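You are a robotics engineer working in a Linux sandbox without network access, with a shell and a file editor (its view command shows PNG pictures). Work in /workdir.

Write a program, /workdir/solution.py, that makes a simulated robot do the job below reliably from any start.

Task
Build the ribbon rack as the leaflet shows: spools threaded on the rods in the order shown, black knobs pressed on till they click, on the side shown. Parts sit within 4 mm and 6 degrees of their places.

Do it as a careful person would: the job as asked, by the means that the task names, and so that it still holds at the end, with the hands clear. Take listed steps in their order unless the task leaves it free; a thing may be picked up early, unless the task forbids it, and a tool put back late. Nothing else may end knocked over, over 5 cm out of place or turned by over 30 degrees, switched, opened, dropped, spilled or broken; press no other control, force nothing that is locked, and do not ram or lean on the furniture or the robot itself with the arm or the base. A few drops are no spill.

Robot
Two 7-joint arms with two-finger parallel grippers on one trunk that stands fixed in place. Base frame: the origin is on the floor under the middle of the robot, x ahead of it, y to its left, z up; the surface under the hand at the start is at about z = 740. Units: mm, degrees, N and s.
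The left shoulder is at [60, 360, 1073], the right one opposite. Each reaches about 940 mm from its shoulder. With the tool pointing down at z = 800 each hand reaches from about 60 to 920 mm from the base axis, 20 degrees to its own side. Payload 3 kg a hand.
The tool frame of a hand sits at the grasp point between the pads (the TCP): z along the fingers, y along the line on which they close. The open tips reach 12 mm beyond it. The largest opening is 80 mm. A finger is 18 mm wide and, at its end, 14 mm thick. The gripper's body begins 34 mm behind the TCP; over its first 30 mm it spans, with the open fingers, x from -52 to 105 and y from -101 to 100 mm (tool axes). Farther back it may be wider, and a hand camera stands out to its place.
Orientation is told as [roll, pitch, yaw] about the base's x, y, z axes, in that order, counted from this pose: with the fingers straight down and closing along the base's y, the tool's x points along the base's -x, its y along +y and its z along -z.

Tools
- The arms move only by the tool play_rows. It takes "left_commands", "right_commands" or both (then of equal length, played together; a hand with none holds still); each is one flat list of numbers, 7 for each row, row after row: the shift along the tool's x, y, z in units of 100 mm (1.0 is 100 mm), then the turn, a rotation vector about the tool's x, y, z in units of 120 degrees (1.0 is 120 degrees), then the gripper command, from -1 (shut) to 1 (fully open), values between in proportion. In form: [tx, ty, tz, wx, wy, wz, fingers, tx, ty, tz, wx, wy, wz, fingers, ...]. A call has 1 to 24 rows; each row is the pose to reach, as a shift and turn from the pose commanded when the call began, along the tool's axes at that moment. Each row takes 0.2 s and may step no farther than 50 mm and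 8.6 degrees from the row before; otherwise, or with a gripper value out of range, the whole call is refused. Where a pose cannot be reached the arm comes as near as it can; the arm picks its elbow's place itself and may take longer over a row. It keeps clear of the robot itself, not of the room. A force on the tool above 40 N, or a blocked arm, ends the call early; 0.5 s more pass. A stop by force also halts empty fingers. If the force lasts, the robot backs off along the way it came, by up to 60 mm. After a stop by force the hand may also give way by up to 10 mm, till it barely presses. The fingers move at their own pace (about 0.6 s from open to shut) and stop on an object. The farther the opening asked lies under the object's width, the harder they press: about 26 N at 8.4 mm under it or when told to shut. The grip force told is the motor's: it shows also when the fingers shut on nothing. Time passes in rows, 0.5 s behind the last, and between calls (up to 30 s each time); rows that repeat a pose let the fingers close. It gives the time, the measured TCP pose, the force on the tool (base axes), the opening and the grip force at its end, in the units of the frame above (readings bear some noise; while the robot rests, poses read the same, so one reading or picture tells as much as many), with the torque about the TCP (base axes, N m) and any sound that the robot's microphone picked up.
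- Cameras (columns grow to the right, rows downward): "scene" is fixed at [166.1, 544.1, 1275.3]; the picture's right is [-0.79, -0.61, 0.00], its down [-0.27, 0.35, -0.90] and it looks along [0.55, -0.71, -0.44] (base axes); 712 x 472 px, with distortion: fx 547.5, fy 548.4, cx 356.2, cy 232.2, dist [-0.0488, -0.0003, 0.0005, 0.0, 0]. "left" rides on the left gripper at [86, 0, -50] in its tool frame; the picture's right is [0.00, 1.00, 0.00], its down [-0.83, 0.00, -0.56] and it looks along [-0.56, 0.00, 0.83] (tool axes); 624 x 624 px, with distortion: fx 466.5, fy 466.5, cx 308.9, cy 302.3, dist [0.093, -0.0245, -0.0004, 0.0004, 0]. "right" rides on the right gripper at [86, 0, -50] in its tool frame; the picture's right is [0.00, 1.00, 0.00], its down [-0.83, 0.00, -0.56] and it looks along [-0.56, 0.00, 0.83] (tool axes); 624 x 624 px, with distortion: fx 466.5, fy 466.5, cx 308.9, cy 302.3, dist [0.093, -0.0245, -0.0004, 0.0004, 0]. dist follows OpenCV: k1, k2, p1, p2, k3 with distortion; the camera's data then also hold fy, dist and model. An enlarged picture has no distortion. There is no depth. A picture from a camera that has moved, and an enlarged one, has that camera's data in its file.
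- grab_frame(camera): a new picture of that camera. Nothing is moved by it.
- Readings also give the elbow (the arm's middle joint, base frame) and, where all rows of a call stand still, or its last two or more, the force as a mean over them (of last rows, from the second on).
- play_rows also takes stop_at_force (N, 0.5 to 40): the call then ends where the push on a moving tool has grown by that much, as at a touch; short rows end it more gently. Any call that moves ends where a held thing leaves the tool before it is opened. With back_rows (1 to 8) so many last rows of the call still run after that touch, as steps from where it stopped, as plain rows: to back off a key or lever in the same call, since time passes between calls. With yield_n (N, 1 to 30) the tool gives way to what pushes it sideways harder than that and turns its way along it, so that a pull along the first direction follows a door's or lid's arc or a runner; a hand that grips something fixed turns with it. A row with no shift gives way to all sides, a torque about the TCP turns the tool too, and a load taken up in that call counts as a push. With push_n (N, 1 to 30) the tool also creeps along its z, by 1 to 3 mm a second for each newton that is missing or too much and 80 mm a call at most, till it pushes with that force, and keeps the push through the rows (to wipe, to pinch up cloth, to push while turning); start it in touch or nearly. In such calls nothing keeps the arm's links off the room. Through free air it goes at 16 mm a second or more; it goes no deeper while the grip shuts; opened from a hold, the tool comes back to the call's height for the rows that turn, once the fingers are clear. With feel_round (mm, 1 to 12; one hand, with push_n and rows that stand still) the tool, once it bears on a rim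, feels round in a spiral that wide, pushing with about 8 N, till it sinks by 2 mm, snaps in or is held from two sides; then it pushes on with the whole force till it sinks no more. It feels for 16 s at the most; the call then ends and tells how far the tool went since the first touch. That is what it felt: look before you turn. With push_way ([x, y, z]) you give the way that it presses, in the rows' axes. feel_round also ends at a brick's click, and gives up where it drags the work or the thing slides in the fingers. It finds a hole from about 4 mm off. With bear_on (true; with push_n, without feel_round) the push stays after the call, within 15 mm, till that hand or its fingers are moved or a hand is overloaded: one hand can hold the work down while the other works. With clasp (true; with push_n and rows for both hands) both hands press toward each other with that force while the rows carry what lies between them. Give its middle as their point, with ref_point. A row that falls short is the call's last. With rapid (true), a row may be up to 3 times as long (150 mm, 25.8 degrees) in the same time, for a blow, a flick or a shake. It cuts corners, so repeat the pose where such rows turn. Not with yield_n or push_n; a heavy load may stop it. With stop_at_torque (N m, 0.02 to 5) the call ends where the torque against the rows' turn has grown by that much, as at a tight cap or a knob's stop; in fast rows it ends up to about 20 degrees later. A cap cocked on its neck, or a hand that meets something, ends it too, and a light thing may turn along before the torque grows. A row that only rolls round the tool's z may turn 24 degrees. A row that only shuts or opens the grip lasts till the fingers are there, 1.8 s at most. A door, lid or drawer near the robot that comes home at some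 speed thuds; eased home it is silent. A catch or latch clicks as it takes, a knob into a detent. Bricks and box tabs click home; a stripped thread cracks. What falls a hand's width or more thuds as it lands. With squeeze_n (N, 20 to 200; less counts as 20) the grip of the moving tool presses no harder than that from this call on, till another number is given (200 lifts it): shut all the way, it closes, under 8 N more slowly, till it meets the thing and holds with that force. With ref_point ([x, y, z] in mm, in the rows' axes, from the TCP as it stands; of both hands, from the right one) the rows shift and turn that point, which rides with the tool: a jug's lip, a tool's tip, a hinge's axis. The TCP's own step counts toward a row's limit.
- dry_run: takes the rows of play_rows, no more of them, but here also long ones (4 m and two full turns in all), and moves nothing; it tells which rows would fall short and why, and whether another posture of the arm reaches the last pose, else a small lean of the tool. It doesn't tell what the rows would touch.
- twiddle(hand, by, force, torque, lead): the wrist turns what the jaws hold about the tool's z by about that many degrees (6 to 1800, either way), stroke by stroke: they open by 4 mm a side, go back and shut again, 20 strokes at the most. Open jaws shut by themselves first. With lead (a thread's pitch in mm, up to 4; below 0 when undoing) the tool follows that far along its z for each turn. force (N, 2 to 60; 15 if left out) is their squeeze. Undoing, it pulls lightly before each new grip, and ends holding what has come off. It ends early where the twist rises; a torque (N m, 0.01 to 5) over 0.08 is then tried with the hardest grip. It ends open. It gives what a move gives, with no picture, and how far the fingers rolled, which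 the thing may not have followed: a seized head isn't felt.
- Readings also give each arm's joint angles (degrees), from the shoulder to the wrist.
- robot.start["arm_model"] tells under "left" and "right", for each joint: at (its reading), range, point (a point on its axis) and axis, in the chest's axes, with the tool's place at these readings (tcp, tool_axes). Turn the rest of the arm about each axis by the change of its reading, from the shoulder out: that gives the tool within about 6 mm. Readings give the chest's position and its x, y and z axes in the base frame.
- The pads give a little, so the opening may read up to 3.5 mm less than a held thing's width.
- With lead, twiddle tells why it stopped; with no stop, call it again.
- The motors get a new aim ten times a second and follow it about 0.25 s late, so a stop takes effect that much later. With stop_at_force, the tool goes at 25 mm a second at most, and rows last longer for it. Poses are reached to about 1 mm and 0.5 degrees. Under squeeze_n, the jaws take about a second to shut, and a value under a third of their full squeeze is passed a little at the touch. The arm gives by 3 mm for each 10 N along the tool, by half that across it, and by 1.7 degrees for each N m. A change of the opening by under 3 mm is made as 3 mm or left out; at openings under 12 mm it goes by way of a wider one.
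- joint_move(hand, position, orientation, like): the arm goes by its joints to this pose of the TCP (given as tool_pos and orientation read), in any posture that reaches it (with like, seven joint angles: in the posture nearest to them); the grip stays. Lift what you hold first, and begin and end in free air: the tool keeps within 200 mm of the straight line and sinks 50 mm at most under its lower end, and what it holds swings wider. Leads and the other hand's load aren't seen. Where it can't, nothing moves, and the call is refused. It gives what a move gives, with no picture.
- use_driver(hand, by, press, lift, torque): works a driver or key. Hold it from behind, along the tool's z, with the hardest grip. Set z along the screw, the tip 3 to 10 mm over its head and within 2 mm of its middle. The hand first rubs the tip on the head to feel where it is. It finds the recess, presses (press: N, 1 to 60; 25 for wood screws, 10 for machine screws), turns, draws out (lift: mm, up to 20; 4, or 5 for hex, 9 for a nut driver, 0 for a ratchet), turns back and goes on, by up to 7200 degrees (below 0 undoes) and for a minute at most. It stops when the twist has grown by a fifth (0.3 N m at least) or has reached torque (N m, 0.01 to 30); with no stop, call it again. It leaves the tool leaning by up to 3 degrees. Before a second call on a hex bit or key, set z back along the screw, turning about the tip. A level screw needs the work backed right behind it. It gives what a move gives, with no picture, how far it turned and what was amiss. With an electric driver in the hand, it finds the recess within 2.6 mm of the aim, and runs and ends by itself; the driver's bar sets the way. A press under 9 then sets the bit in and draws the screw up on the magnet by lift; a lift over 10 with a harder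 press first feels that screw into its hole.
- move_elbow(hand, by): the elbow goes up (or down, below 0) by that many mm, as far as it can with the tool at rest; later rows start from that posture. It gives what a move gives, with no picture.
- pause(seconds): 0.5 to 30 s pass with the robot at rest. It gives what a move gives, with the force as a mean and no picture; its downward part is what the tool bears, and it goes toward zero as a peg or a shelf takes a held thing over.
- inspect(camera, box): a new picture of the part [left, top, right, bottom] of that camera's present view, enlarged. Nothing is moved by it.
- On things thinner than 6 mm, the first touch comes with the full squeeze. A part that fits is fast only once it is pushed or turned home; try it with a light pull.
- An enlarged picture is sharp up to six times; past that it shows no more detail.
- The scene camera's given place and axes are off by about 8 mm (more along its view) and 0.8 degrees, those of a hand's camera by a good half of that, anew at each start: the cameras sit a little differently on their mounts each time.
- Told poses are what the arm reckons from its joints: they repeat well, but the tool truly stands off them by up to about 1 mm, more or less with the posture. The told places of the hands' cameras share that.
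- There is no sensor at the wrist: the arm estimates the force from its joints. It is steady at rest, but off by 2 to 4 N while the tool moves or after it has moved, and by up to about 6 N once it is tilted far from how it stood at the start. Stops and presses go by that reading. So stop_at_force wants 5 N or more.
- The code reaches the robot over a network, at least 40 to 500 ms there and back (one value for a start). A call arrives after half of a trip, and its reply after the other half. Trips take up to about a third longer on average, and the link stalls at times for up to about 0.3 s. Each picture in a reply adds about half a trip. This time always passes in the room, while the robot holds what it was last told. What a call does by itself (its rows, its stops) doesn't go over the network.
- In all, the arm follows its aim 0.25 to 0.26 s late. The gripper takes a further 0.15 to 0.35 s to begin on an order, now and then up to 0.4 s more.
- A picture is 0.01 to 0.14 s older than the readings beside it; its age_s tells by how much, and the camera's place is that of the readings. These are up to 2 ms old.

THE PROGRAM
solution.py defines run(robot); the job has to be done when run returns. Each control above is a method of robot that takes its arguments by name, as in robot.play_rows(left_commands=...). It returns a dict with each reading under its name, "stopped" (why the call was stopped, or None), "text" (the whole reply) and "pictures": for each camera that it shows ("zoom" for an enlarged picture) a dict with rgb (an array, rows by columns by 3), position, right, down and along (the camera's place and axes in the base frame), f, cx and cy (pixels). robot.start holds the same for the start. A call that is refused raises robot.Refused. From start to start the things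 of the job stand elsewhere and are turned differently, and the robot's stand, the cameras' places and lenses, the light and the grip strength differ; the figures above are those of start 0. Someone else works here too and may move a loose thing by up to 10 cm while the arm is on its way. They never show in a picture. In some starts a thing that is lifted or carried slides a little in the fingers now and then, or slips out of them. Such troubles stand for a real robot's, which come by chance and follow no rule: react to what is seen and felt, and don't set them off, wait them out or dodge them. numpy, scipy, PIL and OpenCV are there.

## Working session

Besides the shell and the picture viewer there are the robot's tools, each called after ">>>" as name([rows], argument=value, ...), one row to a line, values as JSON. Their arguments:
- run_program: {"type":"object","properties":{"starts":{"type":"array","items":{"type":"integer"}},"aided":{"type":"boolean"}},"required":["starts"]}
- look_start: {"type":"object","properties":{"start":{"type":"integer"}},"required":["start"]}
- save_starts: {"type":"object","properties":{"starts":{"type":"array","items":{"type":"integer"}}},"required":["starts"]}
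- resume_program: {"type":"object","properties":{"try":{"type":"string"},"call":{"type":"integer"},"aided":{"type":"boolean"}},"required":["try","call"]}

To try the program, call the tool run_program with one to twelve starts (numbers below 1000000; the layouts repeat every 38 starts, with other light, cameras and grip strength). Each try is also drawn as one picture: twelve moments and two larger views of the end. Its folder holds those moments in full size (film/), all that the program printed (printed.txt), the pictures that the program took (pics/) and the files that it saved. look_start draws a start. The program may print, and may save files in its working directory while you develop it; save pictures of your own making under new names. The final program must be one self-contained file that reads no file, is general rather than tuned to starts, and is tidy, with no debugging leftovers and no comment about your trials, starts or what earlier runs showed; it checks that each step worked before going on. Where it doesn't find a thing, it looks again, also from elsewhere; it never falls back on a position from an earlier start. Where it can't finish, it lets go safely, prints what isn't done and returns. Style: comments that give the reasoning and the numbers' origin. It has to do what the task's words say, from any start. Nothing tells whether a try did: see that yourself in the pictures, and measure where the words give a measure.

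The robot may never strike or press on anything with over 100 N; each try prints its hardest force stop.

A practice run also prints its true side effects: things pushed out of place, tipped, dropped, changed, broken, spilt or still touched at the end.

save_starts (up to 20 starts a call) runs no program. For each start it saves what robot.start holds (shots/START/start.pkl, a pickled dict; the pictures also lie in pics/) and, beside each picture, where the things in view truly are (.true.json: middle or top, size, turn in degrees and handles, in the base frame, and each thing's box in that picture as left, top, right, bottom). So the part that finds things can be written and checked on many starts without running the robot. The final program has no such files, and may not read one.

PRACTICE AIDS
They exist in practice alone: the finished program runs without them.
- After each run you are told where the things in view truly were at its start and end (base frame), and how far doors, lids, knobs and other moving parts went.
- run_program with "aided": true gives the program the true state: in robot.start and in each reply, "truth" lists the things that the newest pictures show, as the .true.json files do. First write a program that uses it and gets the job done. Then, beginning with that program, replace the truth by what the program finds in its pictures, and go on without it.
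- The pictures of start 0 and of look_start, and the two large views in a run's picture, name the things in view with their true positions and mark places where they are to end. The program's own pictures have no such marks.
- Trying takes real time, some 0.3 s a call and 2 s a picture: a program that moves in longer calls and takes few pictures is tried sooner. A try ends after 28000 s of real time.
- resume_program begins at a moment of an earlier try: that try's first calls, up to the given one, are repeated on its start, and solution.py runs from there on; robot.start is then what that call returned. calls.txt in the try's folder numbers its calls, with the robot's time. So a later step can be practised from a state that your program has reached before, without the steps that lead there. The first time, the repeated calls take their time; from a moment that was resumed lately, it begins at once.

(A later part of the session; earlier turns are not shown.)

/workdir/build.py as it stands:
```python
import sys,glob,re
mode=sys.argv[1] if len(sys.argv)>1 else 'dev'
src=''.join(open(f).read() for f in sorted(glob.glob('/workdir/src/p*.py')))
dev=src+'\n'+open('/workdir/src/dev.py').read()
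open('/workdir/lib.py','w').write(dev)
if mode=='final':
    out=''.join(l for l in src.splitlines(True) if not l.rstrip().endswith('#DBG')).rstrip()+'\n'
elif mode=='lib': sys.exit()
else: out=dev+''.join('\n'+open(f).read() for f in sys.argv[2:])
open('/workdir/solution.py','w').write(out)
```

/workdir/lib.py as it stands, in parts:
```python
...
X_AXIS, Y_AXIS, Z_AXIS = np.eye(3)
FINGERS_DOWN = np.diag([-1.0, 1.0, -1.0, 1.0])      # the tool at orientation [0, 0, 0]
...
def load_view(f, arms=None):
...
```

View /workdir/runs/025_start12/film.png

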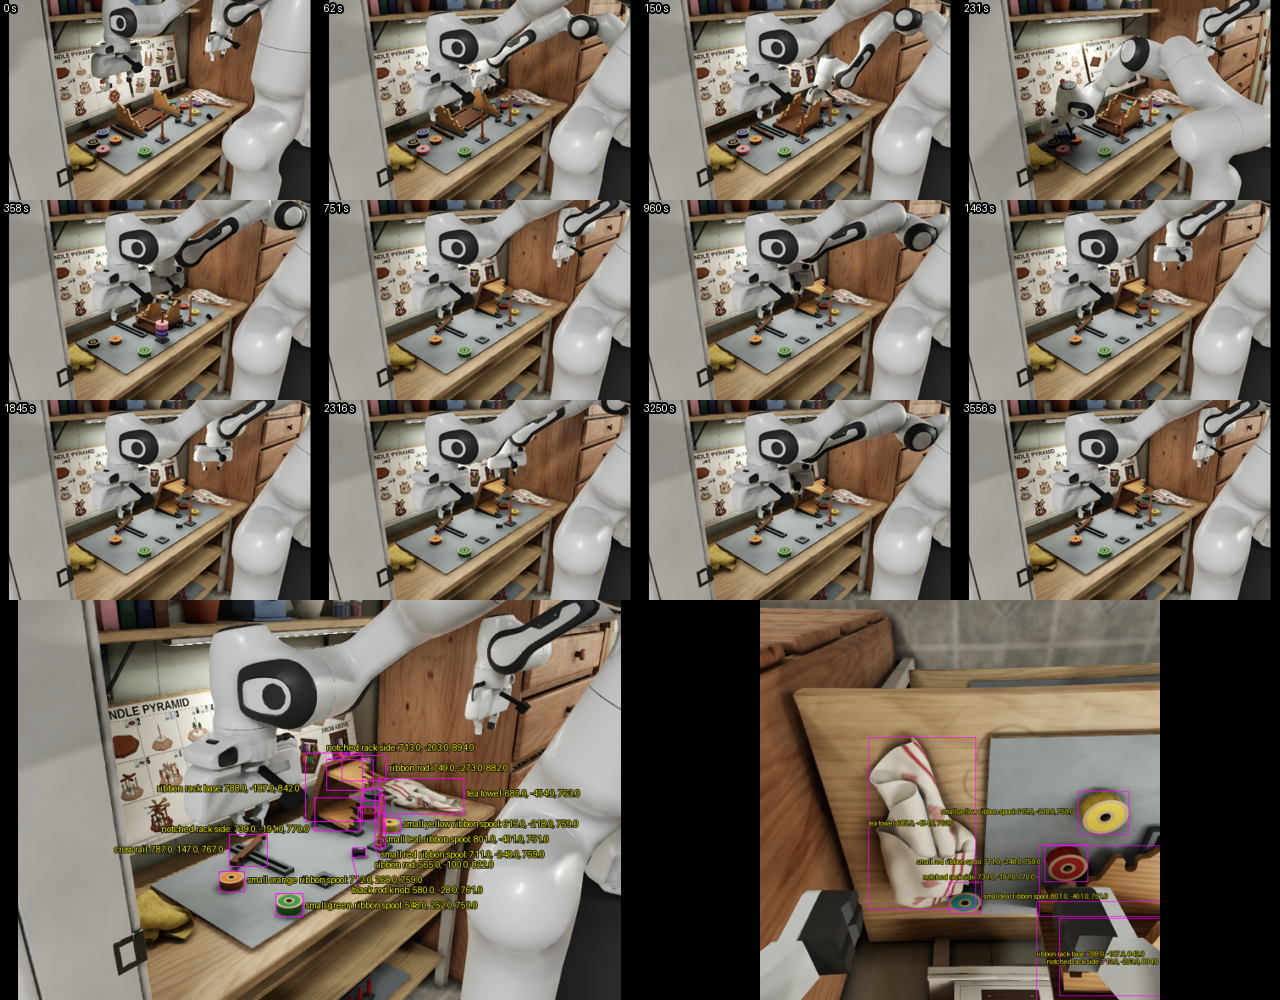

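```bash
cd /workdir; sed -n 255,275p runs/025_start12/calls.txt | cut -c1-330; grep -n "130 N (the" runs/025_start12/log.txt | head -1 | cut -c150-700; sed -n 655,698p runs/025_start12/log.txt | grep -v ratio | sed -E 's/ +/ /g' | cut -c1-220; ls runs/025_start12/film; python - <<'E'
from lib import *
from PIL import Image
ims=[]
for k in (66,67,68,69):
    v=load_view(f'runs/025_start12/v{k:03d}.pkl'); ims.append(np.uint8(v.raw['rgb']))
    if k>=68: print([(t['name'][-18:],t['centre'],t['yaw'],t['tilt']) for t in v.raw['truth'] if abs(t['centre'][0]-565)<10 and abs(t['centre'][1]-120)<10])
Image.fromarray(np.vstack([np.hstack(ims[:2]),np.hstack(ims[2:])])).save('v/a.png')
E
```

```text
255 445.9 s joint_move
256 447.6 s joint_move
257 450.2 s joint_move
258 451.4 s play_rows
259 453.4 s play_rows
260 457.8 s play_rows
261 459.0 s play_rows
262 484.5 s joint_move
263 486.0 s joint_move
264 487.5 s joint_move
265 488.8 s play_rows
266 488.9 s inspect
267 491.3 s play_rows
268 491.4 s inspect
269 494.0 s play_rows
270 495.7 s play_rows
271 497.2 s play_rows
272 499.3 s pause
273 500.5 s play_rows
274 502.6 s pause
275 504.4 s joint_move
ed in row 3 (left hand): the force on the tool passed its limit at 130 N (the readings are from after the', 'heard': 'pop, thud, thud, thud, thud', 'stops so far': '1, the hardest at 130 N'}
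 confirm black support 0.99 share 0.93 True moved [-0. -0.4 0.2 -0.1 0.2 -0. ] at [566.3 120.5 870.7]
CHECKPOINT 10 call 233 t 403.0 clock 839
costs [inf, 1.41]
pick knob left cost 1.4 [ 0. 2. 8. 62. -62. 74.] 40 tool z [-0.11 0.07 -0.99] t 403.0
 fingers left 40 -> 39.8 grip 0.1 F [-0.6 -1.5 0. ] 
 swing left [598.8 -69.7 971.8] err [ 0.4 0.2 0.4 -0.3 -0.1 -0. ] gap 39.8 [36 32 2 87 -1 64 44] dq 0.7 t 413.8 
 swing left [ 537.6 -230.6 837.7] err [ 0.6 -0.3 0.4 -0.2 0.1 -0.1] gap 39.8 [48 62 4 54 -2 71 18] dq 1.1 t 415.5 
 view v063 call 237 seen-aim [-0.67 -0.23 -0.09] [ 0.18 -0.02 0.09]
 confirm knob support 0.94 share 1.0 True moved [-1.3 -0. -0.3 -0. -0.5 0. ] at [ 524.3 -219.7 760.8]
 rows left [ 535.1 -227.5 803.1] err [ 0.2 -0.4 0.2 -0.1 0.1 -0.2] F [ 0.5 -0.1 0.1] gap 39.8 [48 64 4 56 -2 68 18] {'stop_at_force': 10.0} 
 view v064 call 239 seen-aim [-0.39 -0.3 -0.03] [ 0.08 -0. 0.19]
 confirm knob support 0.99 share 1.0 True moved [-0.1 -0. 0.3 0. -0.2 0. ] at [ 524.1 -219.4 760.8]
 rows left [ 530.6 -223.5 763.4] err [ 0.7 0.2 0.3 -0.1 0.1 0.1] F [ 2.6 -0.6 1.1] gap 39.8 [48 67 4 57 -2 64 17] {'stop_at_force': 10.0} 
 fingers left 0 -> 22.6 grip 28.2 F [ 2.6 -0.7 1.1] 
 rows left [ 530.6 -223.5 798.4] err [ 0.7 0.2 0.3 -0.1 0.1 0.1] F [ 0.4 -1.2 -0.6] gap 22.6 [48 63 5 59 -2 66 17] 
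 view v065 call 243 seen-aim [-0.36 0.58 -0.36] [ 0.15 0.08 -0.07]
 hold knob support 0.93 share 0.67 moved [-1.01 0.22 0.86 0.01 2.76 -0.14]
 swing left [ 617.2 -154.2 989.7] err [-0.3 -0.7 0.5 0.1 0.2 -0.1] gap 22.6 [ 37 39 9 76 -10 58 10] dq 0.5 t 428.2 
 swing left [ 636.9 -50.6 1160.6] err [-0. 0.3 -0. -0.1 0.3 -0. ] gap 22.6 [ 26 15 14 94 -20 51 2] dq 0.5 t 429.6 
 swing left [ 505.1 -22.8 1028.1] err [-0.8 -0.1 0.6 -0.2 -0.1 -0.1] gap 22.6 [ 18 28 14 89 26 94 -54] dq 1.3 t 432.5 
 swing left [ 568.1 122.4 1002. ] err [-0.8 0.3 0.7 -0.3 -0. -0.2] gap 22.6 [ -10 39 19 93 49 107 -135] dq 2.4 t 435.2 
 swing left [568.5 124.4 942.1] err [-0.6 -0.8 -1. -0.3 0.1 -0.3] gap 22.6 [ -7 44 16 91 48 105 -139] dq 0.3 t 436.9 
 view v066 call 249 seen-aim [0.36 1.38 0.36] [0.23 0.18 0.27]
 hold knob support 0.94 share 0.67 moved [ 0.06 0.03 -0.09 0.01 0.01 -0.06]
 confirm rod support 0.79 share 0.06 True moved [ 0.4 0.7 0.4 -0.1 0. -0. ] at [567. 121.7 821.9]
 rows left [568.1 123.5 921.9] err [-0.5 -0.5 -0.1 0.2 0. 0.2] F [ 2.7 -3.4 1. ] gap 22.6 [ -7 47 16 90 47 104 -141] 
 rows left [567.8 123.5 909.5] err [-5.1 -0.6 -0.5 0.3 -0.1 0.2] F [ 3.6 -3.4 3.7] gap 22.6 [ -7 48 16 90 47 104 -141] {'stop_at_force': 7} {'stopped': 'stopped in row 7 (left hand): the force on the tool changed by as m
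ONTO knob [0 0 0] 3.1
 fingers left 31 -> 30.8 grip 0.0 F [ 3.7 -3.4 2. ] 
 rows left [621.1 176.3 919.1] err [ 0.2 0.1 -0.6 0. 0. -0. ] F [ 1.7 -1.9 2.2] gap 30.8 [ -10 56 15 74 44 112 -137] 
 view v067 call 254 seen-aim [ 0.7 0.65 -0.68] [ 0.02 -0.01 0.05]
 confirm knob support 0.98 share 0.65 True moved [ 0.1 -1. -1.8 -0. 0.2 0. ] at [565.3 120.3 901.3]
CHECKPOINT 11 call 254 t 443.1 clock 925
 swing left [598.6 148.4 929.3] err [ 0. -0.1 -0.6 0. 0.3 -0.2] gap 30.8 [ -1 42 12 85 33 99 -95] dq 0.6 t 445.9 
 swing left [583.5 140.6 958.2] err [ 0.1 -0. 0.2 -0. -0. -0.2] gap 30.8 [ 8 28 7 97 22 86 -54] dq 0.1 t 447.6 
 swing left [566.2 121.3 967.7] err [-0.1 0.4 -0.2 0.2 0.1 -0.1] gap 30.8 [ 27 9 -2 123 1 48 25] dq 0.4 t 450.2 
 fingers left 0 -> 0.0 grip 22.0 F [ 1.8 -1.3 1.1] 
 rows left [565.9 121.9 931.6] err [ 0.2 1. -0.1 0.3 -0. -0.1] F [ 1.2 -1.4 -0.2] gap 0.0 [ 27 12 -2 125 1 43 25] {'stop_at_force': 10.0} 
 rows left [568.4 120.2 927.7] err [ -2.3 -0.7 -14.2 0.3 -0.3 0. ] F [-0.5 -0.4 26.6] gap 0.0 [ 27 13 -2 124 1 42 25] {'stop_at_force': 32.0} {'heard': 'snap'}
PRESS 0.22129216096584514 [-0.5, -0.4, 26.6] ['snap']
 rows left [566.4 121. 967.8] err [-0.3 0.1 -0.3 0. 0.1 -0.1] F [ 1.4 -1.5 0.3] gap 0.0 [ 27 9 -2 123 0 48 25] 
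CHECKPOINT 12 call 261 t 459.0 clock 969
costs [3.86]
00_0s.png
01_62s.png
02_150s.png
03_231s.png
04_358s.png
05_751s.png
06_960s.png
07_1463s.png
08_1845s.png
09_2316s.png
10_3250s.png
11_3556s.png
[('ribbon rod', [565.0, 120.0, 822.0], -90.0, 0), (' blue ribbon spool', [565.0, 120.0, 790.0], 90.0, 0), ('urple ribbon spool', [565.0, 120.0, 810.0], -47.0, 0), (' pink ribbon spool', [567.0, 120.0, 830.0], 145.0, 0), ('white ribbon spool', [566.0, 120.0, 850.0], -136.0, 0)]
[('ribbon rod', [565.0, 120.0, 822.0], -90.0, 0), (' blue ribbon spool', [565.0, 120.0, 790.0], 90.0, 0), ('urple ribbon spool', [565.0, 120.0, 810.0], -47.0, 0), (' pink ribbon spool', [567.0, 120.0, 830.0], 145.0, 0), ('white ribbon spool', [566.0, 120.0, 850.0], -136.0, 0)]
```

View /workdir/v/a.png

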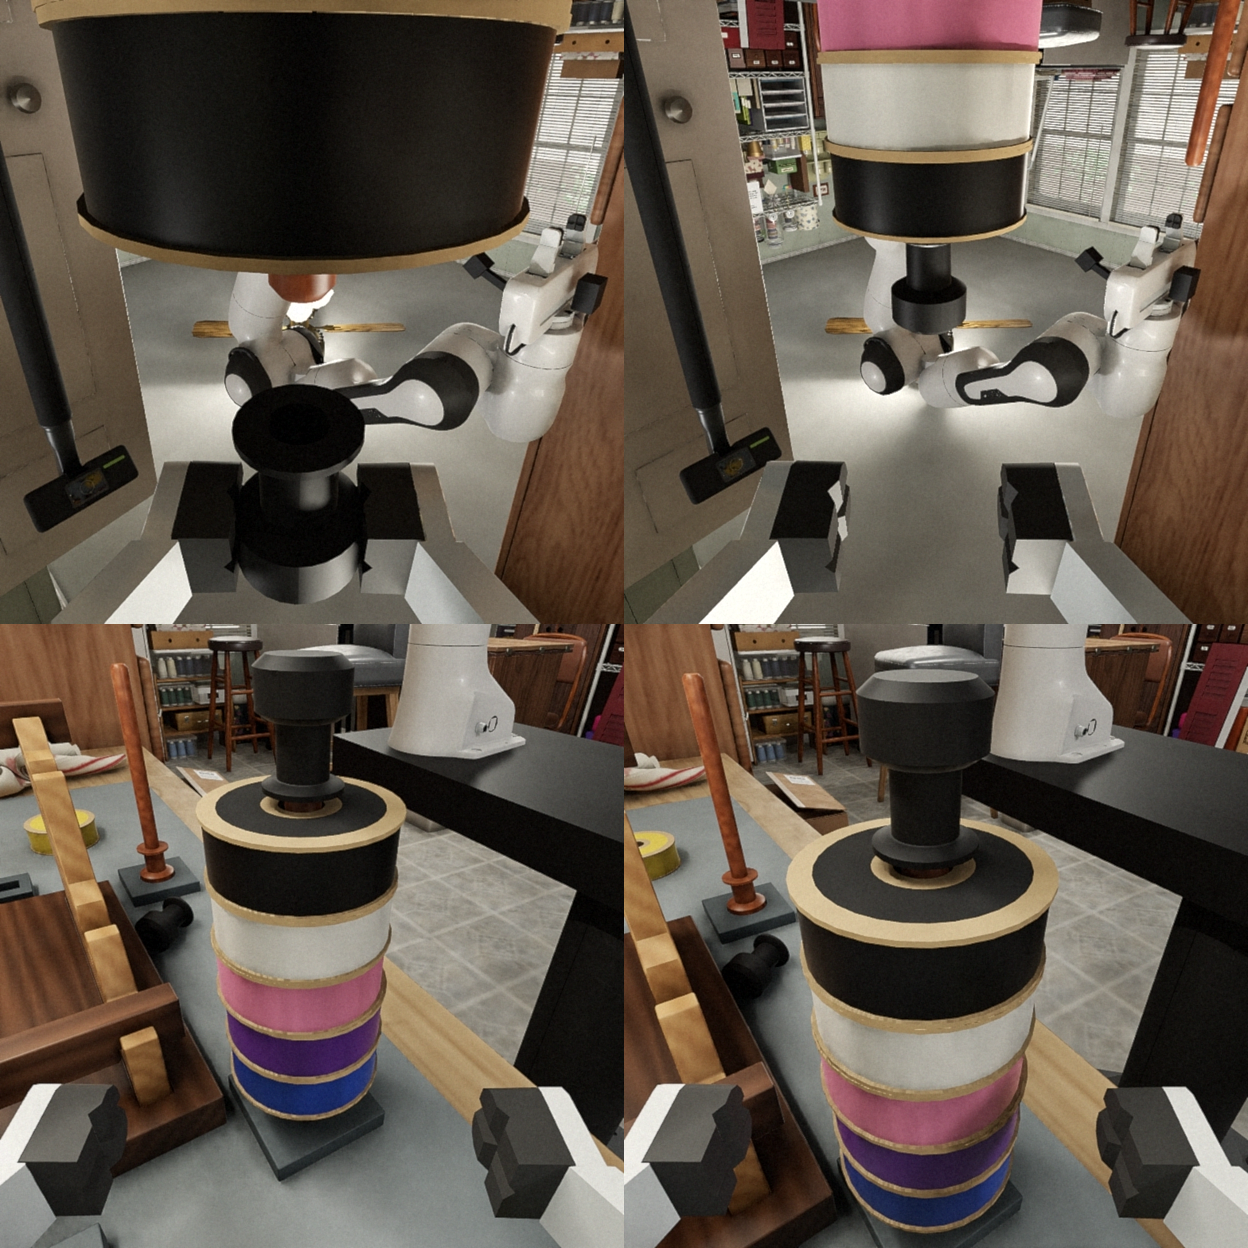

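```bash
cd /workdir; cat > x30.py <<'E'

def show(r, tag):
    T=[(t['name'][-12:-6] if 'spool' not in t['name'] else t['name'].split()[1],t['centre'],t['tilt']) for t in r.get('truth') or [] if abs(t['centre'][0]-565)<40 and abs(t['centre'][1]-120)<40]
    print(tag,r['left_tool_pos'],r['left_force'],r['left_wrist_torque'],r['left_finger_gap'],r['left_grasp_force'],r.get('heard'),r['stopped'] and r['stopped'][:80],T)
def run(robot):
    r=robot.play_rows(left_commands=[0]*6+[-1]); show(r,'shut')
    R=(Rotation.from_euler('xyz', r['left_orientation'], degrees=True).as_matrix()@FINGERS_DOWN[:3,:3])
    up=R.T@Z_AXIS
    r=robot.play_rows(left_commands=sum(([*(up*k*35/3/100),0,0,0,-1] for k in (1,2,3)),[])); show(r,'lift')
    print(r['text'][:900])
E
python build.py dev x30.py
```

```text
(no output)
```

>>> resume_program(try="025_start12", call=269, aided=true)

```text
start 12: the program ran to its end; ended at 497 s after 2 calls; force stops 0; side effects: ribbon pink spool is still touched; picture: runs/026_start12/film.png
truly, at the start (base frame, mm): ribbon rack base middle [767.0, 13.0, 758.0], turned 8.0 degrees; notched rack side middle [745.0, 148.0, 811.0], turned -90.0 degrees; cross rail middle [750.0, 200.0, 759.0], turned -2.0 degrees; ribbon rod middle [565.0, 120.0, 822.0], turned -90.0 degrees; small red ribbon spool middle [712.0, -248.0, 759.0], turned -90.0 degrees; small orange ribbon spool middle [712.0, 268.0, 759.0], turned -90.0 degrees; small yellow ribbon spool middle [615.0, -218.0, 759.0], turned 165.0 degrees; small green ribbon spool middle [548.0, 252.0, 759.0], turned 171.0 degrees; small teal ribbon spool middle [806.0, -248.0, 759.0], turned -90.0 degrees; notched rack side middle [745.0, -128.0, 811.0], turned -90.0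 degrees; cross rail middle [750.0, -180.0, 759.0], turned 2.0 degrees; ribbon rod middle [565.0, -100.0, 822.0], turned -90.0 degrees; small blue ribbon spool middle [806.0, 268.0, 759.0], turned -90.0 degrees; small purple ribbon spool middle [670.0, -330.0, 759.0], turned -90.0 degrees; small pink ribbon spool middle [688.0, 357.0, 759.0], turned -5.0 degrees; small white ribbon spool middle [765.0, -330.0, 759.0], turned -90.0 degrees
truly, at the end (base frame, mm): ribbon rack base middle [683.0, 11.0, 758.0], turned 1.0 degrees; notched rack side middle [745.0, 13.0, 815.0], turned -179.0 degrees; cross rail middle [682.0, 88.0, 794.0], turned -179.0 degrees; ribbon rod middle [564.0, 120.0, 853.0], turned -97.0 degrees; small red ribbon spool middle [712.0, -248.0, 759.0], turned -90.0 degrees; small orange ribbon spool middle [712.0, 268.0, 759.0], turned -90.0 degrees; small yellow ribbon spool middle [615.0, -218.0, 759.0], turned 165.0 degrees; small green ribbon spool middle [548.0, 252.0, 759.0], turned 171.0 degrees; small teal ribbon spool middle [806.0, -248.0, 759.0], turned -90.0 degrees; notched rack side middle [620.0, 11.0, 815.0], turned -179.0 degrees; cross rail middle [683.0, -64.0, 874.0], turned 1.0 degrees; ribbon rod middle [565.0, -100.0, 822.0], turned -90.0 degrees; small blue ribbon spool middle [564.0, 119.0, 821.0], turned 85.0 degrees; small purple ribbon spool middle [564.0, 119.0, 841.0], turned -51.0 degrees; small pink ribbon spool middle [566.0, 120.0, 865.0], turned 145.0 degrees; small white ribbon spool middle [565.0, 119.0, 885.0], turned -138.0 degrees
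shut [566.1, 121.7, 841.3] [2.8, -3.3, 2.4] [0.03, -0.18, -0.45] 55.0 28.0 None None [('ribb', [565.0, 120.0, 822.0], 0), ('blue', [565.0, 120.0, 790.0], 0), ('purple', [565.0, 120.0, 810.0], 0), ('pink', [566.0, 120.0, 830.0], 0), ('white', [566.0, 120.0, 850.0], 0)]
lift [566.3, 120.9, 876.0] [1.7, -1.1, 1.5] [0.05, -0.15, -0.14] 55.0 28.1 None None [('ribb', [564.0, 120.0, 852.0], 1), ('blue', [564.0, 119.0, 821.0], 1), ('purple', [564.0, 119.0, 841.0], 1), ('pink', [566.0, 120.0, 865.0], 1), ('white', [565.0, 119.0, 885.0], 1)]
t: 496.9
left_tool_pos: [566.3, 120.9, 876.0]
left_orientation: [124.1, 90.0, -177.5]
left_force: [1.7, -1.1, 1.5]
left_wrist_torque: [0.05, -0.15, -0.14]
left_finger_gap: 55.0
left_grasp_force: 28.1
left_joint angles: [-4.7, 49.0, 10.2, 97.5, 61.2, 100.4, 33.4]
left_elbow: [352.1, 369.2, 1218.9]
right_tool_pos: [450.1, -409.4, 1029.9]
right_orientation: [-0.1, 0.0, -0.1]
right_force: [0.1, 0.6, -1.8]
right_wrist_torque: [0.14, 0.23, -0.13]
right_finger_gap: 63.6
right_grasp_force: 0.0
right_joint angles: [-5.1, -24.2, -2.1, 150.1, -1.2, 54.1, -6.1]
right_elbow: [4.9, -358.0, 1395.0]
left joints allow a turn about the tool's z of: [280.0, -90.0]
chest position: [0.0, 0.0, 1072.9]
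chest axes: [[1.0, 0.0, -0.0001], [0.0, 1.0, -0.0001], [0.0001, 0.0001, 1.0]]
```

```bash
cd /workdir; for r in 025_start12 025_start0 025_start21; do echo == $r; grep -E "^   hold|^pick|TROUBLE|ROD left|FIT load" runs/$r/log.txt | sed -E 's/ +/ /g; s/support/s/; s/share/sh/' | awk '/^pick loaded/{f=1} /^pick/&&!/loaded/{f=0} {if(f||/TROUBLE/)print}' | cut -c1-170 | head -40; done; echo; grep -E "^   hold" runs/025_start12/log.txt | sed -E 's/ +/ /g' | cut -c1-110; grep -l "slipped out" runs/*/log.txt | xargs grep -c "slipped out"
```

```text
== 025_start12
pick loaded rod left cost 3.9 [ 0. 1. 92. 69. -69. 69.] 72 tool z [-0.5 -0.87 -0. ] t 459.0
TROUBLE the loaded rod has slipped out of the left hand
TROUBLE the loaded rod is nowhere to be seen
TROUBLE the loaded rod is nowhere to be seen
TROUBLE the loaded rod is nowhere to be seen
TROUBLE the loaded rod is nowhere to be seen
TROUBLE the loaded rod is nowhere to be seen
TROUBLE the loaded rod is nowhere to be seen
TROUBLE the loaded rod is nowhere to be seen
== 025_start0
TROUBLE the knob is not where it was
pick loaded rod left cost 4.1 [ 0. 1. 92. 69. -69. 69.] 72 tool z [ 0.71 0.71 -0. ] t 595.2
 hold loaded rod s 0.75 sh 0.44 moved [-3.77 0.13 1.97 -0. 1.02 -0.03]
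 hold loaded rod s 0.63 sh 0.44 moved [ 0.26 1.08 -0.5 -0.03 -1.01 0.02]
 hold loaded rod s 0.61 sh 0.44 moved [-0.01 0.04 0.03 -0. 0.03 -0.06]
 hold loaded rod s 0.64 sh 0.44 moved [ 0.03 0.06 -0.03 -0. 0.02 -0.03]
ROD left 0 -0.5 [ 26. 83.5 120. ] [-0. 1. 75.]
FIT loaded rod 1 s 0.71 [-1.4 2.7 2. 0.9 0.8 -0. ] True [('ibbon rod', [777.0, -130.0, 848.0], -179.0, 90), ('ibbon rod', [615.0, -250.0, 822.0], -90.0, 0)]
pick loaded rod left cost 7.7 [ 0. 1. 92. 69. -69. 69.] 72 tool z [1. 0. 0.] t 743.1
 hold loaded rod s 0.66 sh 0.45 moved [-3.87 -0.07 2.15 0. -0.17 0.86]
 hold loaded rod s 0.69 sh 0.45 moved [-0.09 0.33 -0.2 -0.01 0.31 -0.08]
 hold loaded rod s 0.68 sh 0.45 moved [-0.08 0.05 -0.02 -0. -0.11 -0.07]
 hold loaded rod s 0.66 sh 0.45 moved [-0.02 -0. -0.02 0. -0.03 0.02]
ROD left 0 -0.7 [-38. 83.5 95. ] [-0. 0. 75.]
FIT loaded rod 1 s 0.71 [-2.6 -2.4 0.9 -0.5 -0.2 -0. ] False [('ibbon rod', [777.0, -130.0, 848.0], -179.0, 90), ('ibbon rod', [715.0, -129.0, 803.0], -179.0, 90)]
FIT loaded rod 2 s 0.67 [-0.7 -1.4 0.3 0.5 -0.3 3.3] True [('ibbon rod', [777.0, -130.0, 848.0], -179.0, 90), ('ibbon rod', [715.0, -129.0, 803.0], -179.0, 90)]
FIT loaded rod 1 s 0.73 [-0.5 2.1 1.9 1.2 0.7 -0. ] True [('ibbon rod', [777.0, -130.0, 848.0], -179.0, 90), ('ibbon rod', [715.0, -129.0, 803.0], -179.0, 90)]
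== 025_start21
TROUBLE the blue is not where it was
TROUBLE the knob does not go on the rod
pick loaded rod left cost 3.8 [ 0. 1. 92. 69. -69. 69.] 72 tool z [-0.5 -0.87 -0. ] t 728.7
 hold loaded rod s 0.84 sh 0.62 moved [-4.08 0.28 1.04 -0. 0.26 -0.1 ]
 hold loaded rod s 0.77 sh 0.64 moved [ 0.39 -0.32 0.72 0.02 0.57 0.67]
 hold loaded rod s 0.76 sh 0.64 moved [-0.01 0.02 0.03 0. -0.05 0.07]
 hold loaded rod s 0.78 sh 0.64 moved [ 0.01 0.01 0.01 -0. 0.02 -0.01]
ROD left 0 -0.3 [ 26. 83.5 120. ] [ 0. 0. 75.]
FIT loaded rod 1 s 0.68 [ 0.7 -0.4 2.1 0. 0. -0. ] True [('ibbon rod', [742.0, -70.0, 848.0], -90.0, 90), ('ibbon rod', [615.0, -150.0, 822.0], -90.0, 0)]
pick loaded rod left cost 7.4 [ 0. 1. 92. 69. -69. 69.] 72 tool z [0.87 0.5 0. ] t 1070.5
 hold loaded rod s 0.88 sh 0.61 moved [-4.63 0.41 1.07 -0. -0.27 -0.41]
 hold loaded rod s 0.78 sh 0.67 moved [ 0.74 0.02 2.52 -0.02 4.55 -0.32]
 hold loaded rod s 0.78 sh 0.67 moved [ 0.13 0.07 0.03 -0.04 0.07 -0.49]
 hold loaded rod s 0.78 sh 0.67 moved [-0.04 0.01 0.04 -0.02 -0.12 -0.19]
ROD left 0 -0.1 [-38. 83.5 90. ] [ 0. 0. 75.]
FIT loaded rod 1 s 0.71 [-3. -2.1 1.2 -0.5 -0.8 -0. ] False [('ibbon rod', [742.0, -70.0, 848.0], -90.0, 90), ('ibbon rod', [743.0, -7.0, 803.0], 90.0, 90)]
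FIT loaded rod 2 s 0.69 [-3.4 -0.5 -0.3 1.6 1.2 -4.7] False [('ibbon rod', [742.0, -70.0, 848.0], -90.0, 90), ('ibbon rod', [743.0, -7.0, 803.0], 90.0, 90)]
FIT loaded rod 3 s 0.66 [-2.8 0.6 0.3 1. -0.1 9.5] True [('ibbon rod', [742.0, -70.0, 848.0], -90.0, 90), ('ibbon rod', [743.0, -7.0, 803.0], 90.0, 90)]
FIT loaded rod 1 s 0.71 [ 1.3 -0.4 1.7 -0.1 0. -0. ] True [('ibbon rod', [742.0, -70.0, 848.0], -90.0, 90), ('ibbon rod', [743.0, -7.0, 803.0], 90.0, 90)]

 hold side support 0.88 share 0.56 moved [ 0. -0.7 -0. -0.06 0. 0.21]
 hold side support 0.95 share 0.55 moved [ 0. 0.23 -0. -0.27 0. -0.38]
 hold side support 0.94 share 0.55 moved [ 0. -0.05 -0. -0.14 0. -0.04]
 hold side support 0.71 share 0.54 moved [ 0. -0.16 -0. -0.05 0. 0.27]
 hold side support 0.83 share 0.54 moved [ 0. 0.26 -0. 0.36 0. -0.39]
 hold side support 0.79 share 0.54 moved [ 0. -0. -0. 0.08 0. -0.02]
 hold rail support 0.78 share 0.85 moved [ 0.01 0.4 0. 0.07 -0. 0.23]
 hold rail support 0.79 share 0.85 moved [ 0.01 0.06 0. 0.15 -0. -0.15]
 hold rail support 0.77 share 0.85 moved [ 0. -0.01 0. -0.04 -0. 0.04]
 hold rail support 0.85 share 0.5 moved [-0. 0.59 -0. 0.03 0. -0.03]
 hold rail support 0.95 share 0.5 moved [-0.01 -0.06 -0. 0.09 -0. -0.4 ]
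 hold rail support 0.95 share 0.5 moved [-0. -0.32 -0. -0.15 -0. 0.61]
 hold blue support 0.93 share 0.97 moved [-0.12 0.1 -0.39 0.02 0.16 -0.01]
 hold blue support 0.83 share 0.97 moved [ 0.28 0.04 -0.17 -0.06 0.16 0.02]
 hold purple support 0.91 share 0.96 moved [-0.35 -0.17 0.72 0.01 -0.06 -0. ]
 hold purple support 0.91 share 0.96 moved [-0.09 0.02 0.05 -0.03 -0.12 0.01]
 hold pink support 0.88 share 0.85 moved [-0.09 -0.3 -0.49 -0.06 -0.08 -0. ]
 hold pink support 0.92 share 0.85 moved [ 0.11 -0.07 -0.07 0.11 0.1 -0. ]
 hold white support 0.94 share 0.91 moved [-0.6 0.13 0.68 0.07 -0.34 0. ]
 hold white support 0.93 share 0.91 moved [-0.08 0.01 0.04 0. -0.06 -0. ]
 hold black support 0.95 share 0.84 moved [ 0.62 0.15 -0.63 -0.49 0.21 -0. ]
 hold black support 0.93 share 0.84 moved [ 0.05 -0.01 -0.03 -0.08 0.04 0. ]
 hold knob support 0.93 share 0.67 moved [-1.01 0.22 0.86 0.01 2.76 -0.14]
 hold knob support 0.94 share 0.67 moved [ 0.06 0.03 -0.09 0.01 0.01 -0.06]
runs/023_start1/log.txt:1
runs/024_start0/log.txt:1
runs/024_start5/log.txt:1
runs/024_start6/log.txt:2
runs/025_start12/log.txt:1
```

```bash
cd /workdir; ls runs/025_start12 | grep -v "^v[0-9]" | head -40; for r in 023_start1 024_start0 024_start5 024_start6; do grep -B3 "slipped out" runs/$r/log.txt | sed -E 's/ +/ /g' | cut -c1-250; done
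```

```text
calls.txt
film
film.png
log.txt
pics
printed.txt
solution.py
state_0.pkl
state_1.pkl
state_10.pkl
state_11.pkl
state_12.pkl
state_2.pkl
state_3.pkl
state_4.pkl
state_5.pkl
state_6.pkl
state_7.pkl
state_8.pkl
state_9.pkl
 view v014 call 37 seen-aim [-0.25 -0.2 -0.22] [ 0.05 -0.01 0.01]
 hold side support 0.81 share 0.62 moved [ 0.4 0.15 1.58 -0.37 1.36 -0.09]
 swing right [747.2 -94.1 898.1] err [-1.3 -0.7 -0.9 0.3 -0. -0.1] gap 0.0 [21 44 1 79 -2 56 22] dq 0.7 t 83.8 {'stopped': 'stopped (right hand): the held thing left the tool; the commanded pose is now the measured one', 'stopped (right hand)': 'the 
TROUBLE the side has slipped out of the right hand
 view v083 call 337 seen-aim [-0.08 -0.5 -0.15] [-0.11 0.02 0.08]
 hold loaded rod support 0.79 share 0.6 moved [-0.14 -0.55 0.23 -0. 0.3 0.03]
 swing right [ 717.8 -133.6 924.8] err [ 74.4 -59.3 52.2 27.3 -27.8 -91.4] gap 0.0 [ 31 34 -14 93 9 53 9] dq 60.3 t 632.5 {'stopped': 'stopped (right hand): the held thing left the tool; the commanded pose is now the measured one', 'stopped (right ha
TROUBLE the loaded rod has slipped out of the right hand
 rows right [ 633.7 -316.6 764. ] err [ 0. 0.1 -0.5 0. 0.1 -0.3] F [ 2.1 2. -2.4] gap 73.7 [ 2 35 2 120 -2 25 7] {'stop_at_force': 10.0} 
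 fingers right 0 -> 55.0 grip 24.9 F [ 1.9 2. -2. ] 
 rows right [ 633.2 -316.6 799.2] err [ 0.4 -0. -0.2 0. 0. 0. ] F [ 2.4 0.8 -3.8] gap 44.9 [ 2 30 2 121 -2 29 8] {'stopped': 'stopped in row 3 (right hand): the held thing left the tool; the commanded pose is now the measured one'}
TROUBLE the yellow has slipped out of the right hand
 view v060 call 227 seen-aim [ 0.17 -0.04 0.14] [ 0.05 -0.03 0.04]
 hold white support 0.97 share 0.87 moved [-0.23 0.67 0.18 0.07 -0.19 0. ]
 swing right [ 754.8 -226.9 855.3] err [ -76.8 -126.9 82.6 -0.8 0.4 -18.3] gap 15.1 [11 43 0 88 1 49 5] dq 31.5 t 451.7 {'stopped': 'stopped (right hand): the held thing left the tool; the commanded pose is now the measured one', 'stopped (right hand
TROUBLE the white has slipped out of the right hand
--
 view v142 call 500 seen-aim [-0.26 0.19 0. ] [-0.03 -0.02 0.05]
 hold teal support 0.91 share 0.87 moved [-0.29 0.93 0.03 0.49 -0.02 0. ]
 swing right [ 592.9 -274. 828.4] err [ 56.7 -67. 93.6 1.3 -1. 55.6] gap 2.0 [ 28 24 -18 128 18 31 5] dq 40.2 t 999.1 {'stopped': 'stopped (right hand): the held thing left the tool; the commanded pose is now the measured one', 'stopped (right hand)'
TROUBLE the teal has slipped out of the right hand
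```

```bash
cd /workdir; cat > x30.py <<'E'

def show(r, tag):
    print(tag,r['t'],r['left_tool_pos'],r['left_force'],r['left_finger_gap'],r.get('heard'),r['stopped'] and r['stopped'][:80])
    return r['stopped']
def run(robot):
    r=robot.play_rows(left_commands=[0]*6+[-1]); show(r,'shut')
    R=(Rotation.from_euler('xyz', r['left_orientation'], degrees=True).as_matrix()@FINGERS_DOWN[:3,:3])
    up=R.T@Z_AXIS
    def go(d): return robot.play_rows(left_commands=sum(([*(up*k*d/3/100),0,0,0,-1] for k in (1,2,3)),[]))
    if show(go(35),'lift'): return
    if show(robot.pause(seconds=5),'pause'): return
    for k in range(30):
        r=go(60 if k%2==0 else -60)
        if r['stopped'] or r.get('heard') or k==29: show(r,f'move{k}'); return
E
python build.py dev x30.py
```

```text
(no output)
```

>>> resume_program(try="025_start12", call=269)

```text
start 12: the program ran to its end; ended at 516 s after 14 calls; force stops 1, the hardest at 40 N; side effects: ribbon white spool on the floor; ribbon black spool on the floor; ribbon blue spool is still touched; ribbon purple spool is still touched; ribbon pink spool is still touched; picture: runs/027_start12/film.png
truly, at the start (base frame, mm): ribbon rack base middle [767.0, 13.0, 758.0], turned 8.0 degrees; notched rack side middle [745.0, 148.0, 811.0], turned -90.0 degrees; cross rail middle [750.0, 200.0, 759.0], turned -2.0 degrees; ribbon rod middle [565.0, 120.0, 822.0], turned -90.0 degrees; small red ribbon spool middle [712.0, -248.0, 759.0], turned -90.0 degrees; small orange ribbon spool middle [712.0, 268.0, 759.0], turned -90.0 degrees; small yellow ribbon spool middle [615.0, -218.0, 759.0], turned 165.0 degrees; small green ribbon spool middle [548.0, 252.0, 759.0], turned 171.0 degrees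; small teal ribbon spool middle [806.0, -248.0, 759.0], turned -90.0 degrees; notched rack side middle [745.0, -128.0, 811.0], turned -90.0 degrees; cross rail middle [750.0, -180.0, 759.0], turned 2.0 degrees; ribbon rod middle [565.0, -100.0, 822.0], turned -90.0 degrees; small blue ribbon spool middle [806.0, 268.0, 759.0], turned -90.0 degrees; small purple ribbon spool middle [670.0, -330.0, 759.0], turned -90.0 degrees; small pink ribbon spool middle [688.0, 357.0, 759.0], turned -5.0 degrees; small white ribbon spool middle [765.0, -330.0, 759.0], turned -90.0 degrees
truly, at the end (base frame, mm): ribbon rack base middle [683.0, 11.0, 758.0], turned 1.0 degrees; notched rack side middle [745.0, 13.0, 815.0], turned -179.0 degrees; cross rail middle [682.0, 88.0, 794.0], turned -179.0 degrees; ribbon rod middle [283.0, 59.0, 2197.0], turned 142.0 degrees; small red ribbon spool middle [712.0, -248.0, 759.0], turned -90.0 degrees; small orange ribbon spool middle [712.0, 268.0, 759.0], turned -90.0 degrees; small yellow ribbon spool middle [615.0, -218.0, 759.0], turned 165.0 degrees; small green ribbon spool middle [548.0, 252.0, 759.0], turned 171.0 degrees; small teal ribbon spool middle [806.0, -248.0, 759.0], turned -90.0 degrees; notched rack side middle [620.0, 11.0, 815.0], turned -179.0 degrees; cross rail middle [683.0, -64.0, 874.0], turned 1.0 degrees; ribbon rod middle [565.0, -100.0, 822.0], turned -90.0 degrees; small blue ribbon spool middle [287.0, 68.0, 2225.0], turned 53.0 degrees; small purple ribbon spool middle [285.0, 62.0, 2206.0], turned -97.0 degrees; small pink ribbon spool middle [276.0, 45.0, 2149.0], turned -133.0 degrees; small white ribbon spool middle [530.0, -1232.0, 2062.0], turned -134.0 degrees
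shut 495.7 [566.1, 121.7, 841.3] [2.8, -3.3, 2.4] 55.0 None None
lift 496.9 [566.4, 120.8, 876.6] [1.6, -0.9, 1.3] 55.0 None None
pause 502.5 [566.4, 121.1, 876.4] [1.4, -0.8, 1.4] 55.0 None None
move10 515.9 [566.1, 121.8, 937.2] [1.9, -0.8, 2.9] 60.1 thud, thud, thud, thud stopped in row 3 (left hand): the force on the tool passed its limit at 40 N (th
```

```bash
cd /workdir; cat > x30.py <<'E'

DZ, MOVES, REST, SQ = -10, 160, 0, None
def show(r, tag):
    print(tag,r['t'],r['left_tool_pos'],r['left_force'],r['left_finger_gap'],r.get('heard'),r['stopped'] and r['stopped'][:80])
    return r['stopped']
def run(robot):
    r=robot.start
    R=(Rotation.from_euler('xyz', r['left_orientation'], degrees=True).as_matrix()@FINGERS_DOWN[:3,:3])
    up=R.T@Z_AXIS
    def go(d,g=-1): return robot.play_rows(left_commands=sum(([*(up*k*d/3/100),0,0,0,g] for k in (1,2,3)),[]))
    if DZ: go(DZ,0.8)
    r=robot.play_rows(left_commands=[0]*6+[-1],**({'squeeze_n':SQ} if SQ else {})); show(r,'shut')
    if show(go(35),'lift'): return
    for k in range(REST):
        r=robot.pause(seconds=10)
        if r['stopped'] or r.get('heard') or k==REST-1: show(r,f'pause{k}')
        if r['stopped'] or r.get('heard'): return
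    for k in range(MOVES):
        r=go(60 if k%2==0 else -60)
        if r['stopped'] or r.get('heard') or k==MOVES-1: show(r,f'move{k}'); return
E
python build.py dev x30.py
```

```text
(no output)
```

>>> resume_program(try="025_start12", call=269)

```text
start 12: the program ran to its end; ended at 688 s after 163 calls; force stops 0; side effects: ribbon pink spool is still touched; ribbon white spool is still touched; picture: runs/028_start12/film.png
truly, at the start (base frame, mm): ribbon rack base middle [767.0, 13.0, 758.0], turned 8.0 degrees; notched rack side middle [745.0, 148.0, 811.0], turned -90.0 degrees; cross rail middle [750.0, 200.0, 759.0], turned -2.0 degrees; ribbon rod middle [565.0, 120.0, 822.0], turned -90.0 degrees; small red ribbon spool middle [712.0, -248.0, 759.0], turned -90.0 degrees; small orange ribbon spool middle [712.0, 268.0, 759.0], turned -90.0 degrees; small yellow ribbon spool middle [615.0, -218.0, 759.0], turned 165.0 degrees; small green ribbon spool middle [548.0, 252.0, 759.0], turned 171.0 degrees; small teal ribbon spool middle [806.0, -248.0, 759.0], turned -90.0 degrees; notched rack side middle [745.0, -128.0, 811.0], turned -90.0 degrees; cross rail middle [750.0, -180.0, 759.0], turned 2.0 degrees; ribbon rod middle [565.0, -100.0, 822.0], turned -90.0 degrees; small blue ribbon spool middle [806.0, 268.0, 759.0], turned -90.0 degrees; small purple ribbon spool middle [670.0, -330.0, 759.0], turned -90.0 degrees; small pink ribbon spool middle [688.0, 357.0, 759.0], turned -5.0 degrees; small white ribbon spool middle [765.0, -330.0, 759.0], turned -90.0 degrees
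truly, at the end (base frame, mm): ribbon rack base middle [683.0, 11.0, 758.0], turned 1.0 degrees; notched rack side middle [745.0, 13.0, 815.0], turned -179.0 degrees; cross rail middle [682.0, 88.0, 794.0], turned -179.0 degrees; ribbon rod middle [566.0, 118.0, 853.0], turned -124.0 degrees; small red ribbon spool middle [712.0, -248.0, 759.0], turned -90.0 degrees; small orange ribbon spool middle [712.0, 268.0, 759.0], turned -90.0 degrees; small yellow ribbon spool middle [615.0, -218.0, 759.0], turned 165.0 degrees; small green ribbon spool middle [548.0, 252.0, 759.0], turned 171.0 degrees; small teal ribbon spool middle [806.0, -248.0, 759.0], turned -90.0 degrees; notched rack side middle [620.0, 11.0, 815.0], turned -179.0 degrees; cross rail middle [683.0, -64.0, 874.0], turned 1.0 degrees; ribbon rod middle [565.0, -100.0, 822.0], turned -90.0 degrees; small blue ribbon spool middle [567.0, 118.0, 821.0], turned 69.0 degrees; small purple ribbon spool middle [567.0, 118.0, 841.0], turned -58.0 degrees; small pink ribbon spool middle [566.0, 120.0, 865.0], turned 145.0 degrees; small white ribbon spool middle [567.0, 118.0, 885.0], turned -130.0 degrees
shut 496.9 [566.6, 121.9, 831.4] [1.9, -2.7, 3.6] 55.0 None None
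lift 498.1 [566.0, 121.6, 866.3] [1.5, -2.4, 2.2] 55.0 None None
move159 688.3 [566.7, 121.3, 866.0] [1.5, -2.1, 1.9] 55.0 None None
```

```bash
cd /workdir; sed -i 's/^DZ, MOVES, REST, SQ = .*/DZ, MOVES, REST, SQ = -0.5, 160, 9, None/' x30.py; python build.py dev x30.py
```

```text
(no output)
```

>>> resume_program(try="025_start12", call=269)

```text
start 12: the program ran to its end; ended at 577 s after 11 calls; force stops 0; side effects: ribbon blue spool on the floor; ribbon pink spool on the floor; ribbon white spool on the floor; ribbon black spool on the floor; ribbon knob is still touched; picture: runs/029_start12/film.png
truly, at the start (base frame, mm): ribbon rack base middle [767.0, 13.0, 758.0], turned 8.0 degrees; notched rack side middle [745.0, 148.0, 811.0], turned -90.0 degrees; cross rail middle [750.0, 200.0, 759.0], turned -2.0 degrees; ribbon rod middle [565.0, 120.0, 822.0], turned -90.0 degrees; small red ribbon spool middle [712.0, -248.0, 759.0], turned -90.0 degrees; small orange ribbon spool middle [712.0, 268.0, 759.0], turned -90.0 degrees; small yellow ribbon spool middle [615.0, -218.0, 759.0], turned 165.0 degrees; small green ribbon spool middle [548.0, 252.0, 759.0], turned 171.0 degrees; small teal ribbon spool middle [806.0, -248.0, 759.0], turned -90.0 degrees; notched rack side middle [745.0, -128.0, 811.0], turned -90.0 degrees; cross rail middle [750.0, -180.0, 759.0], turned 2.0 degrees; ribbon rod middle [565.0, -100.0, 822.0], turned -90.0 degrees; small blue ribbon spool middle [806.0, 268.0, 759.0], turned -90.0 degrees; small purple ribbon spool middle [670.0, -330.0, 759.0], turned -90.0 degrees; small pink ribbon spool middle [688.0, 357.0, 759.0], turned -5.0 degrees; small white ribbon spool middle [765.0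, -330.0, 759.0], turned -90.0 degrees
truly, at the end (base frame, mm): ribbon rack base middle [683.0, 11.0, 758.0], turned 1.0 degrees; notched rack side middle [745.0, 13.0, 815.0], turned -179.0 degrees; cross rail middle [682.0, 87.0, 794.0], turned -179.0 degrees; ribbon rod middle [509.0, 169.0, 754.0], turned 18.0 degrees; small red ribbon spool middle [712.0, -248.0, 759.0], turned -90.0 degrees; small orange ribbon spool middle [712.0, 268.0, 759.0], turned -90.0 degrees; small yellow ribbon spool middle [615.0, -218.0, 759.0], turned 165.0 degrees; small green ribbon spool middle [548.0, 252.0, 759.0], turned 171.0 degrees; small teal ribbon spool middle [806.0, -248.0, 759.0], turned -90.0 degrees; notched rack side middle [621.0, 10.0, 816.0], turned -179.0 degrees; cross rail middle [684.0, -65.0, 874.0], turned 1.0 degrees; ribbon rod middle [799.0, -366.0, 757.0], turned 169.0 degrees; small blue ribbon spool middle [242.0, 603.0, 47.0], turned 125.0 degrees; small purple ribbon spool middle [867.0, -480.0, 774.0], turned 114.0 degrees; small pink ribbon spool middle [263.0, -1125.0, 91.0], turned -164.0 degrees; small white ribbon spool middle [377.0, -1725.0, 297.0], turned 110.0 degrees
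shut 496.9 [566.0, 121.7, 841.2] [2.8, -3.4, 2.5] 55.0 None None
lift 498.1 [565.8, 121.4, 875.4] [1.8, -2.7, 2.0] 55.0 None None
pause7 577.4 [567.6, 123.9, 875.1] [2.0, -0.9, 1.4] 0.0 pop, thud, thud, thud, thud stopped (left hand): the arm was blocked; the commanded pose is now the measured
```

```bash
cd /workdir; cat > x30.py <<'E'

DZ = -7.5
def show(r, tag):
    print(tag,r['t'],r['left_tool_pos'],r['left_finger_gap'],r.get('heard'),r['stopped'] and r['stopped'][:80],[(t['centre'],t['tilt']) for t in r.get('truth') or [] if t['name']=='ribbon rod' and t['centre'][1]>50])
    return r['stopped']
def run(robot):
    r=robot.start
    def upv(r): return (Rotation.from_euler('xyz', r['left_orientation'], degrees=True).as_matrix()@FINGERS_DOWN[:3,:3]).T@Z_AXIS
    up=upv(r)
    def go(d,g=-1): return robot.play_rows(left_commands=sum(([*(up*k*d/3/100),0,0,0,g] for k in (1,2,3)),[]))
    if DZ: go(DZ,0.8)
    r=robot.play_rows(left_commands=[0]*6+[-1]); show(r,'shut')
    if show(go(35),'lift'): return
    for phase in (0,1):
        for k in range(12):
            r=robot.pause(seconds=10)
            if r['stopped'] or r.get('heard') or k==11: show(r,f'pause{k}')
            if r['stopped'] or r.get('heard'): return
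        for k in range(100):
            r=go(60 if k%2==0 else -60)
            if r['stopped'] or r.get('heard') or k==99: show(r,f'move{k}')
            if r['stopped'] or r.get('heard'): return
        if phase==0:
            go(100)
            r=robot.play_rows(left_commands=sum(([0,0,0,0,0,k*7.5/120,-1] for k in range(1,13)),[])); up=upv(r); show(robot.grab_frame(camera='left'),'level')
E
python build.py dev x30.py
```

```text
(no output)
```

>>> resume_program(try="025_start12", call=269, aided=true)

```text
start 12: the program ran to its end; ended at 628 s after 17 calls; force stops 1, the hardest at 157 N; side effects: ribbon knob on the floor; ribbon purple spool on the floor; ribbon pink spool on the floor; ribbon white spool on the floor; ribbon black spool on the floor; picture: runs/030_start12/film.png
truly, at the start (base frame, mm): ribbon rack base middle [767.0, 13.0, 758.0], turned 8.0 degrees; notched rack side middle [745.0, 148.0, 811.0], turned -90.0 degrees; cross rail middle [750.0, 200.0, 759.0], turned -2.0 degrees; ribbon rod middle [565.0, 120.0, 822.0], turned -90.0 degrees; small red ribbon spool middle [712.0, -248.0, 759.0], turned -90.0 degrees; small orange ribbon spool middle [712.0, 268.0, 759.0], turned -90.0 degrees; small yellow ribbon spool middle [615.0, -218.0, 759.0], turned 165.0 degrees; small green ribbon spool middle [548.0, 252.0, 759.0], turned 171.0 degrees; small teal ribbon spool middle [806.0, -248.0, 759.0], turned -90.0 degrees; notched rack side middle [745.0, -128.0, 811.0], turned -90.0 degrees; cross rail middle [750.0, -180.0, 759.0], turned 2.0 degrees; ribbon rod middle [565.0, -100.0, 822.0], turned -90.0 degrees; small blue ribbon spool middle [806.0, 268.0, 759.0], turned -90.0 degrees; small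 purple ribbon spool middle [670.0, -330.0, 759.0], turned -90.0 degrees; small pink ribbon spool middle [688.0, 357.0, 759.0], turned -5.0 degrees; small white ribbon spool middle [765.0, -330.0, 759.0], turned -90.0 degrees
truly, at the end (base frame, mm): ribbon rack base middle [674.0, 22.0, 758.0], turned 0.0 degrees; notched rack side middle [734.0, 23.0, 816.0], turned -180.0 degrees; cross rail middle [672.0, 102.0, 787.0], turned 178.0 degrees; ribbon rod middle [684.0, -82.0, 774.0], turned -166.0 degrees; small red ribbon spool middle [712.0, -248.0, 759.0], turned -90.0 degrees; small orange ribbon spool middle [712.0, 268.0, 759.0], turned -90.0 degrees; small yellow ribbon spool middle [615.0, -218.0, 759.0], turned 165.0 degrees; small green ribbon spool middle [548.0, 252.0, 759.0], turned 171.0 degrees; small teal ribbon spool middle [806.0, -248.0, 759.0], turned -90.0 degrees; notched rack side middle [609.0, 21.0, 816.0], turned -180.0 degrees; cross rail middle [669.0, -54.0, 874.0], turned 1.0 degrees; ribbon rod middle [565.0, -100.0, 822.0], turned -90.0 degrees; small blue ribbon spool middle [679.0, -102.0, 785.0], turned -167.0 degrees; small purple ribbon spool middle [-218.0, -494.0, 61.0], turned -80.0 degrees; small pink ribbon spool middle [138.0, 370.0, 2020.0], turned -176.0 degrees; small white ribbon spool middle [-3787.0, -2811.0, 1176.0], turned -100.0 degrees
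shut 496.9 [566.6, 121.9, 834.4] 55.0 None None [([565.0, 120.0, 822.0], 0)]
lift 498.1 [566.2, 121.1, 869.3] 55.0 None None [([566.0, 119.0, 853.0], 0)]
pause11 625.0 [566.4, 121.2, 869.1] 55.0 None None [([566.0, 119.0, 853.0], 0)]
move1 627.5 [552.3, 110.3, 969.4] 51.1 pop, thud, thud, thud, thud stopped in row 3 (left hand): the force on the tool passed its limit at 157 N (t []
```

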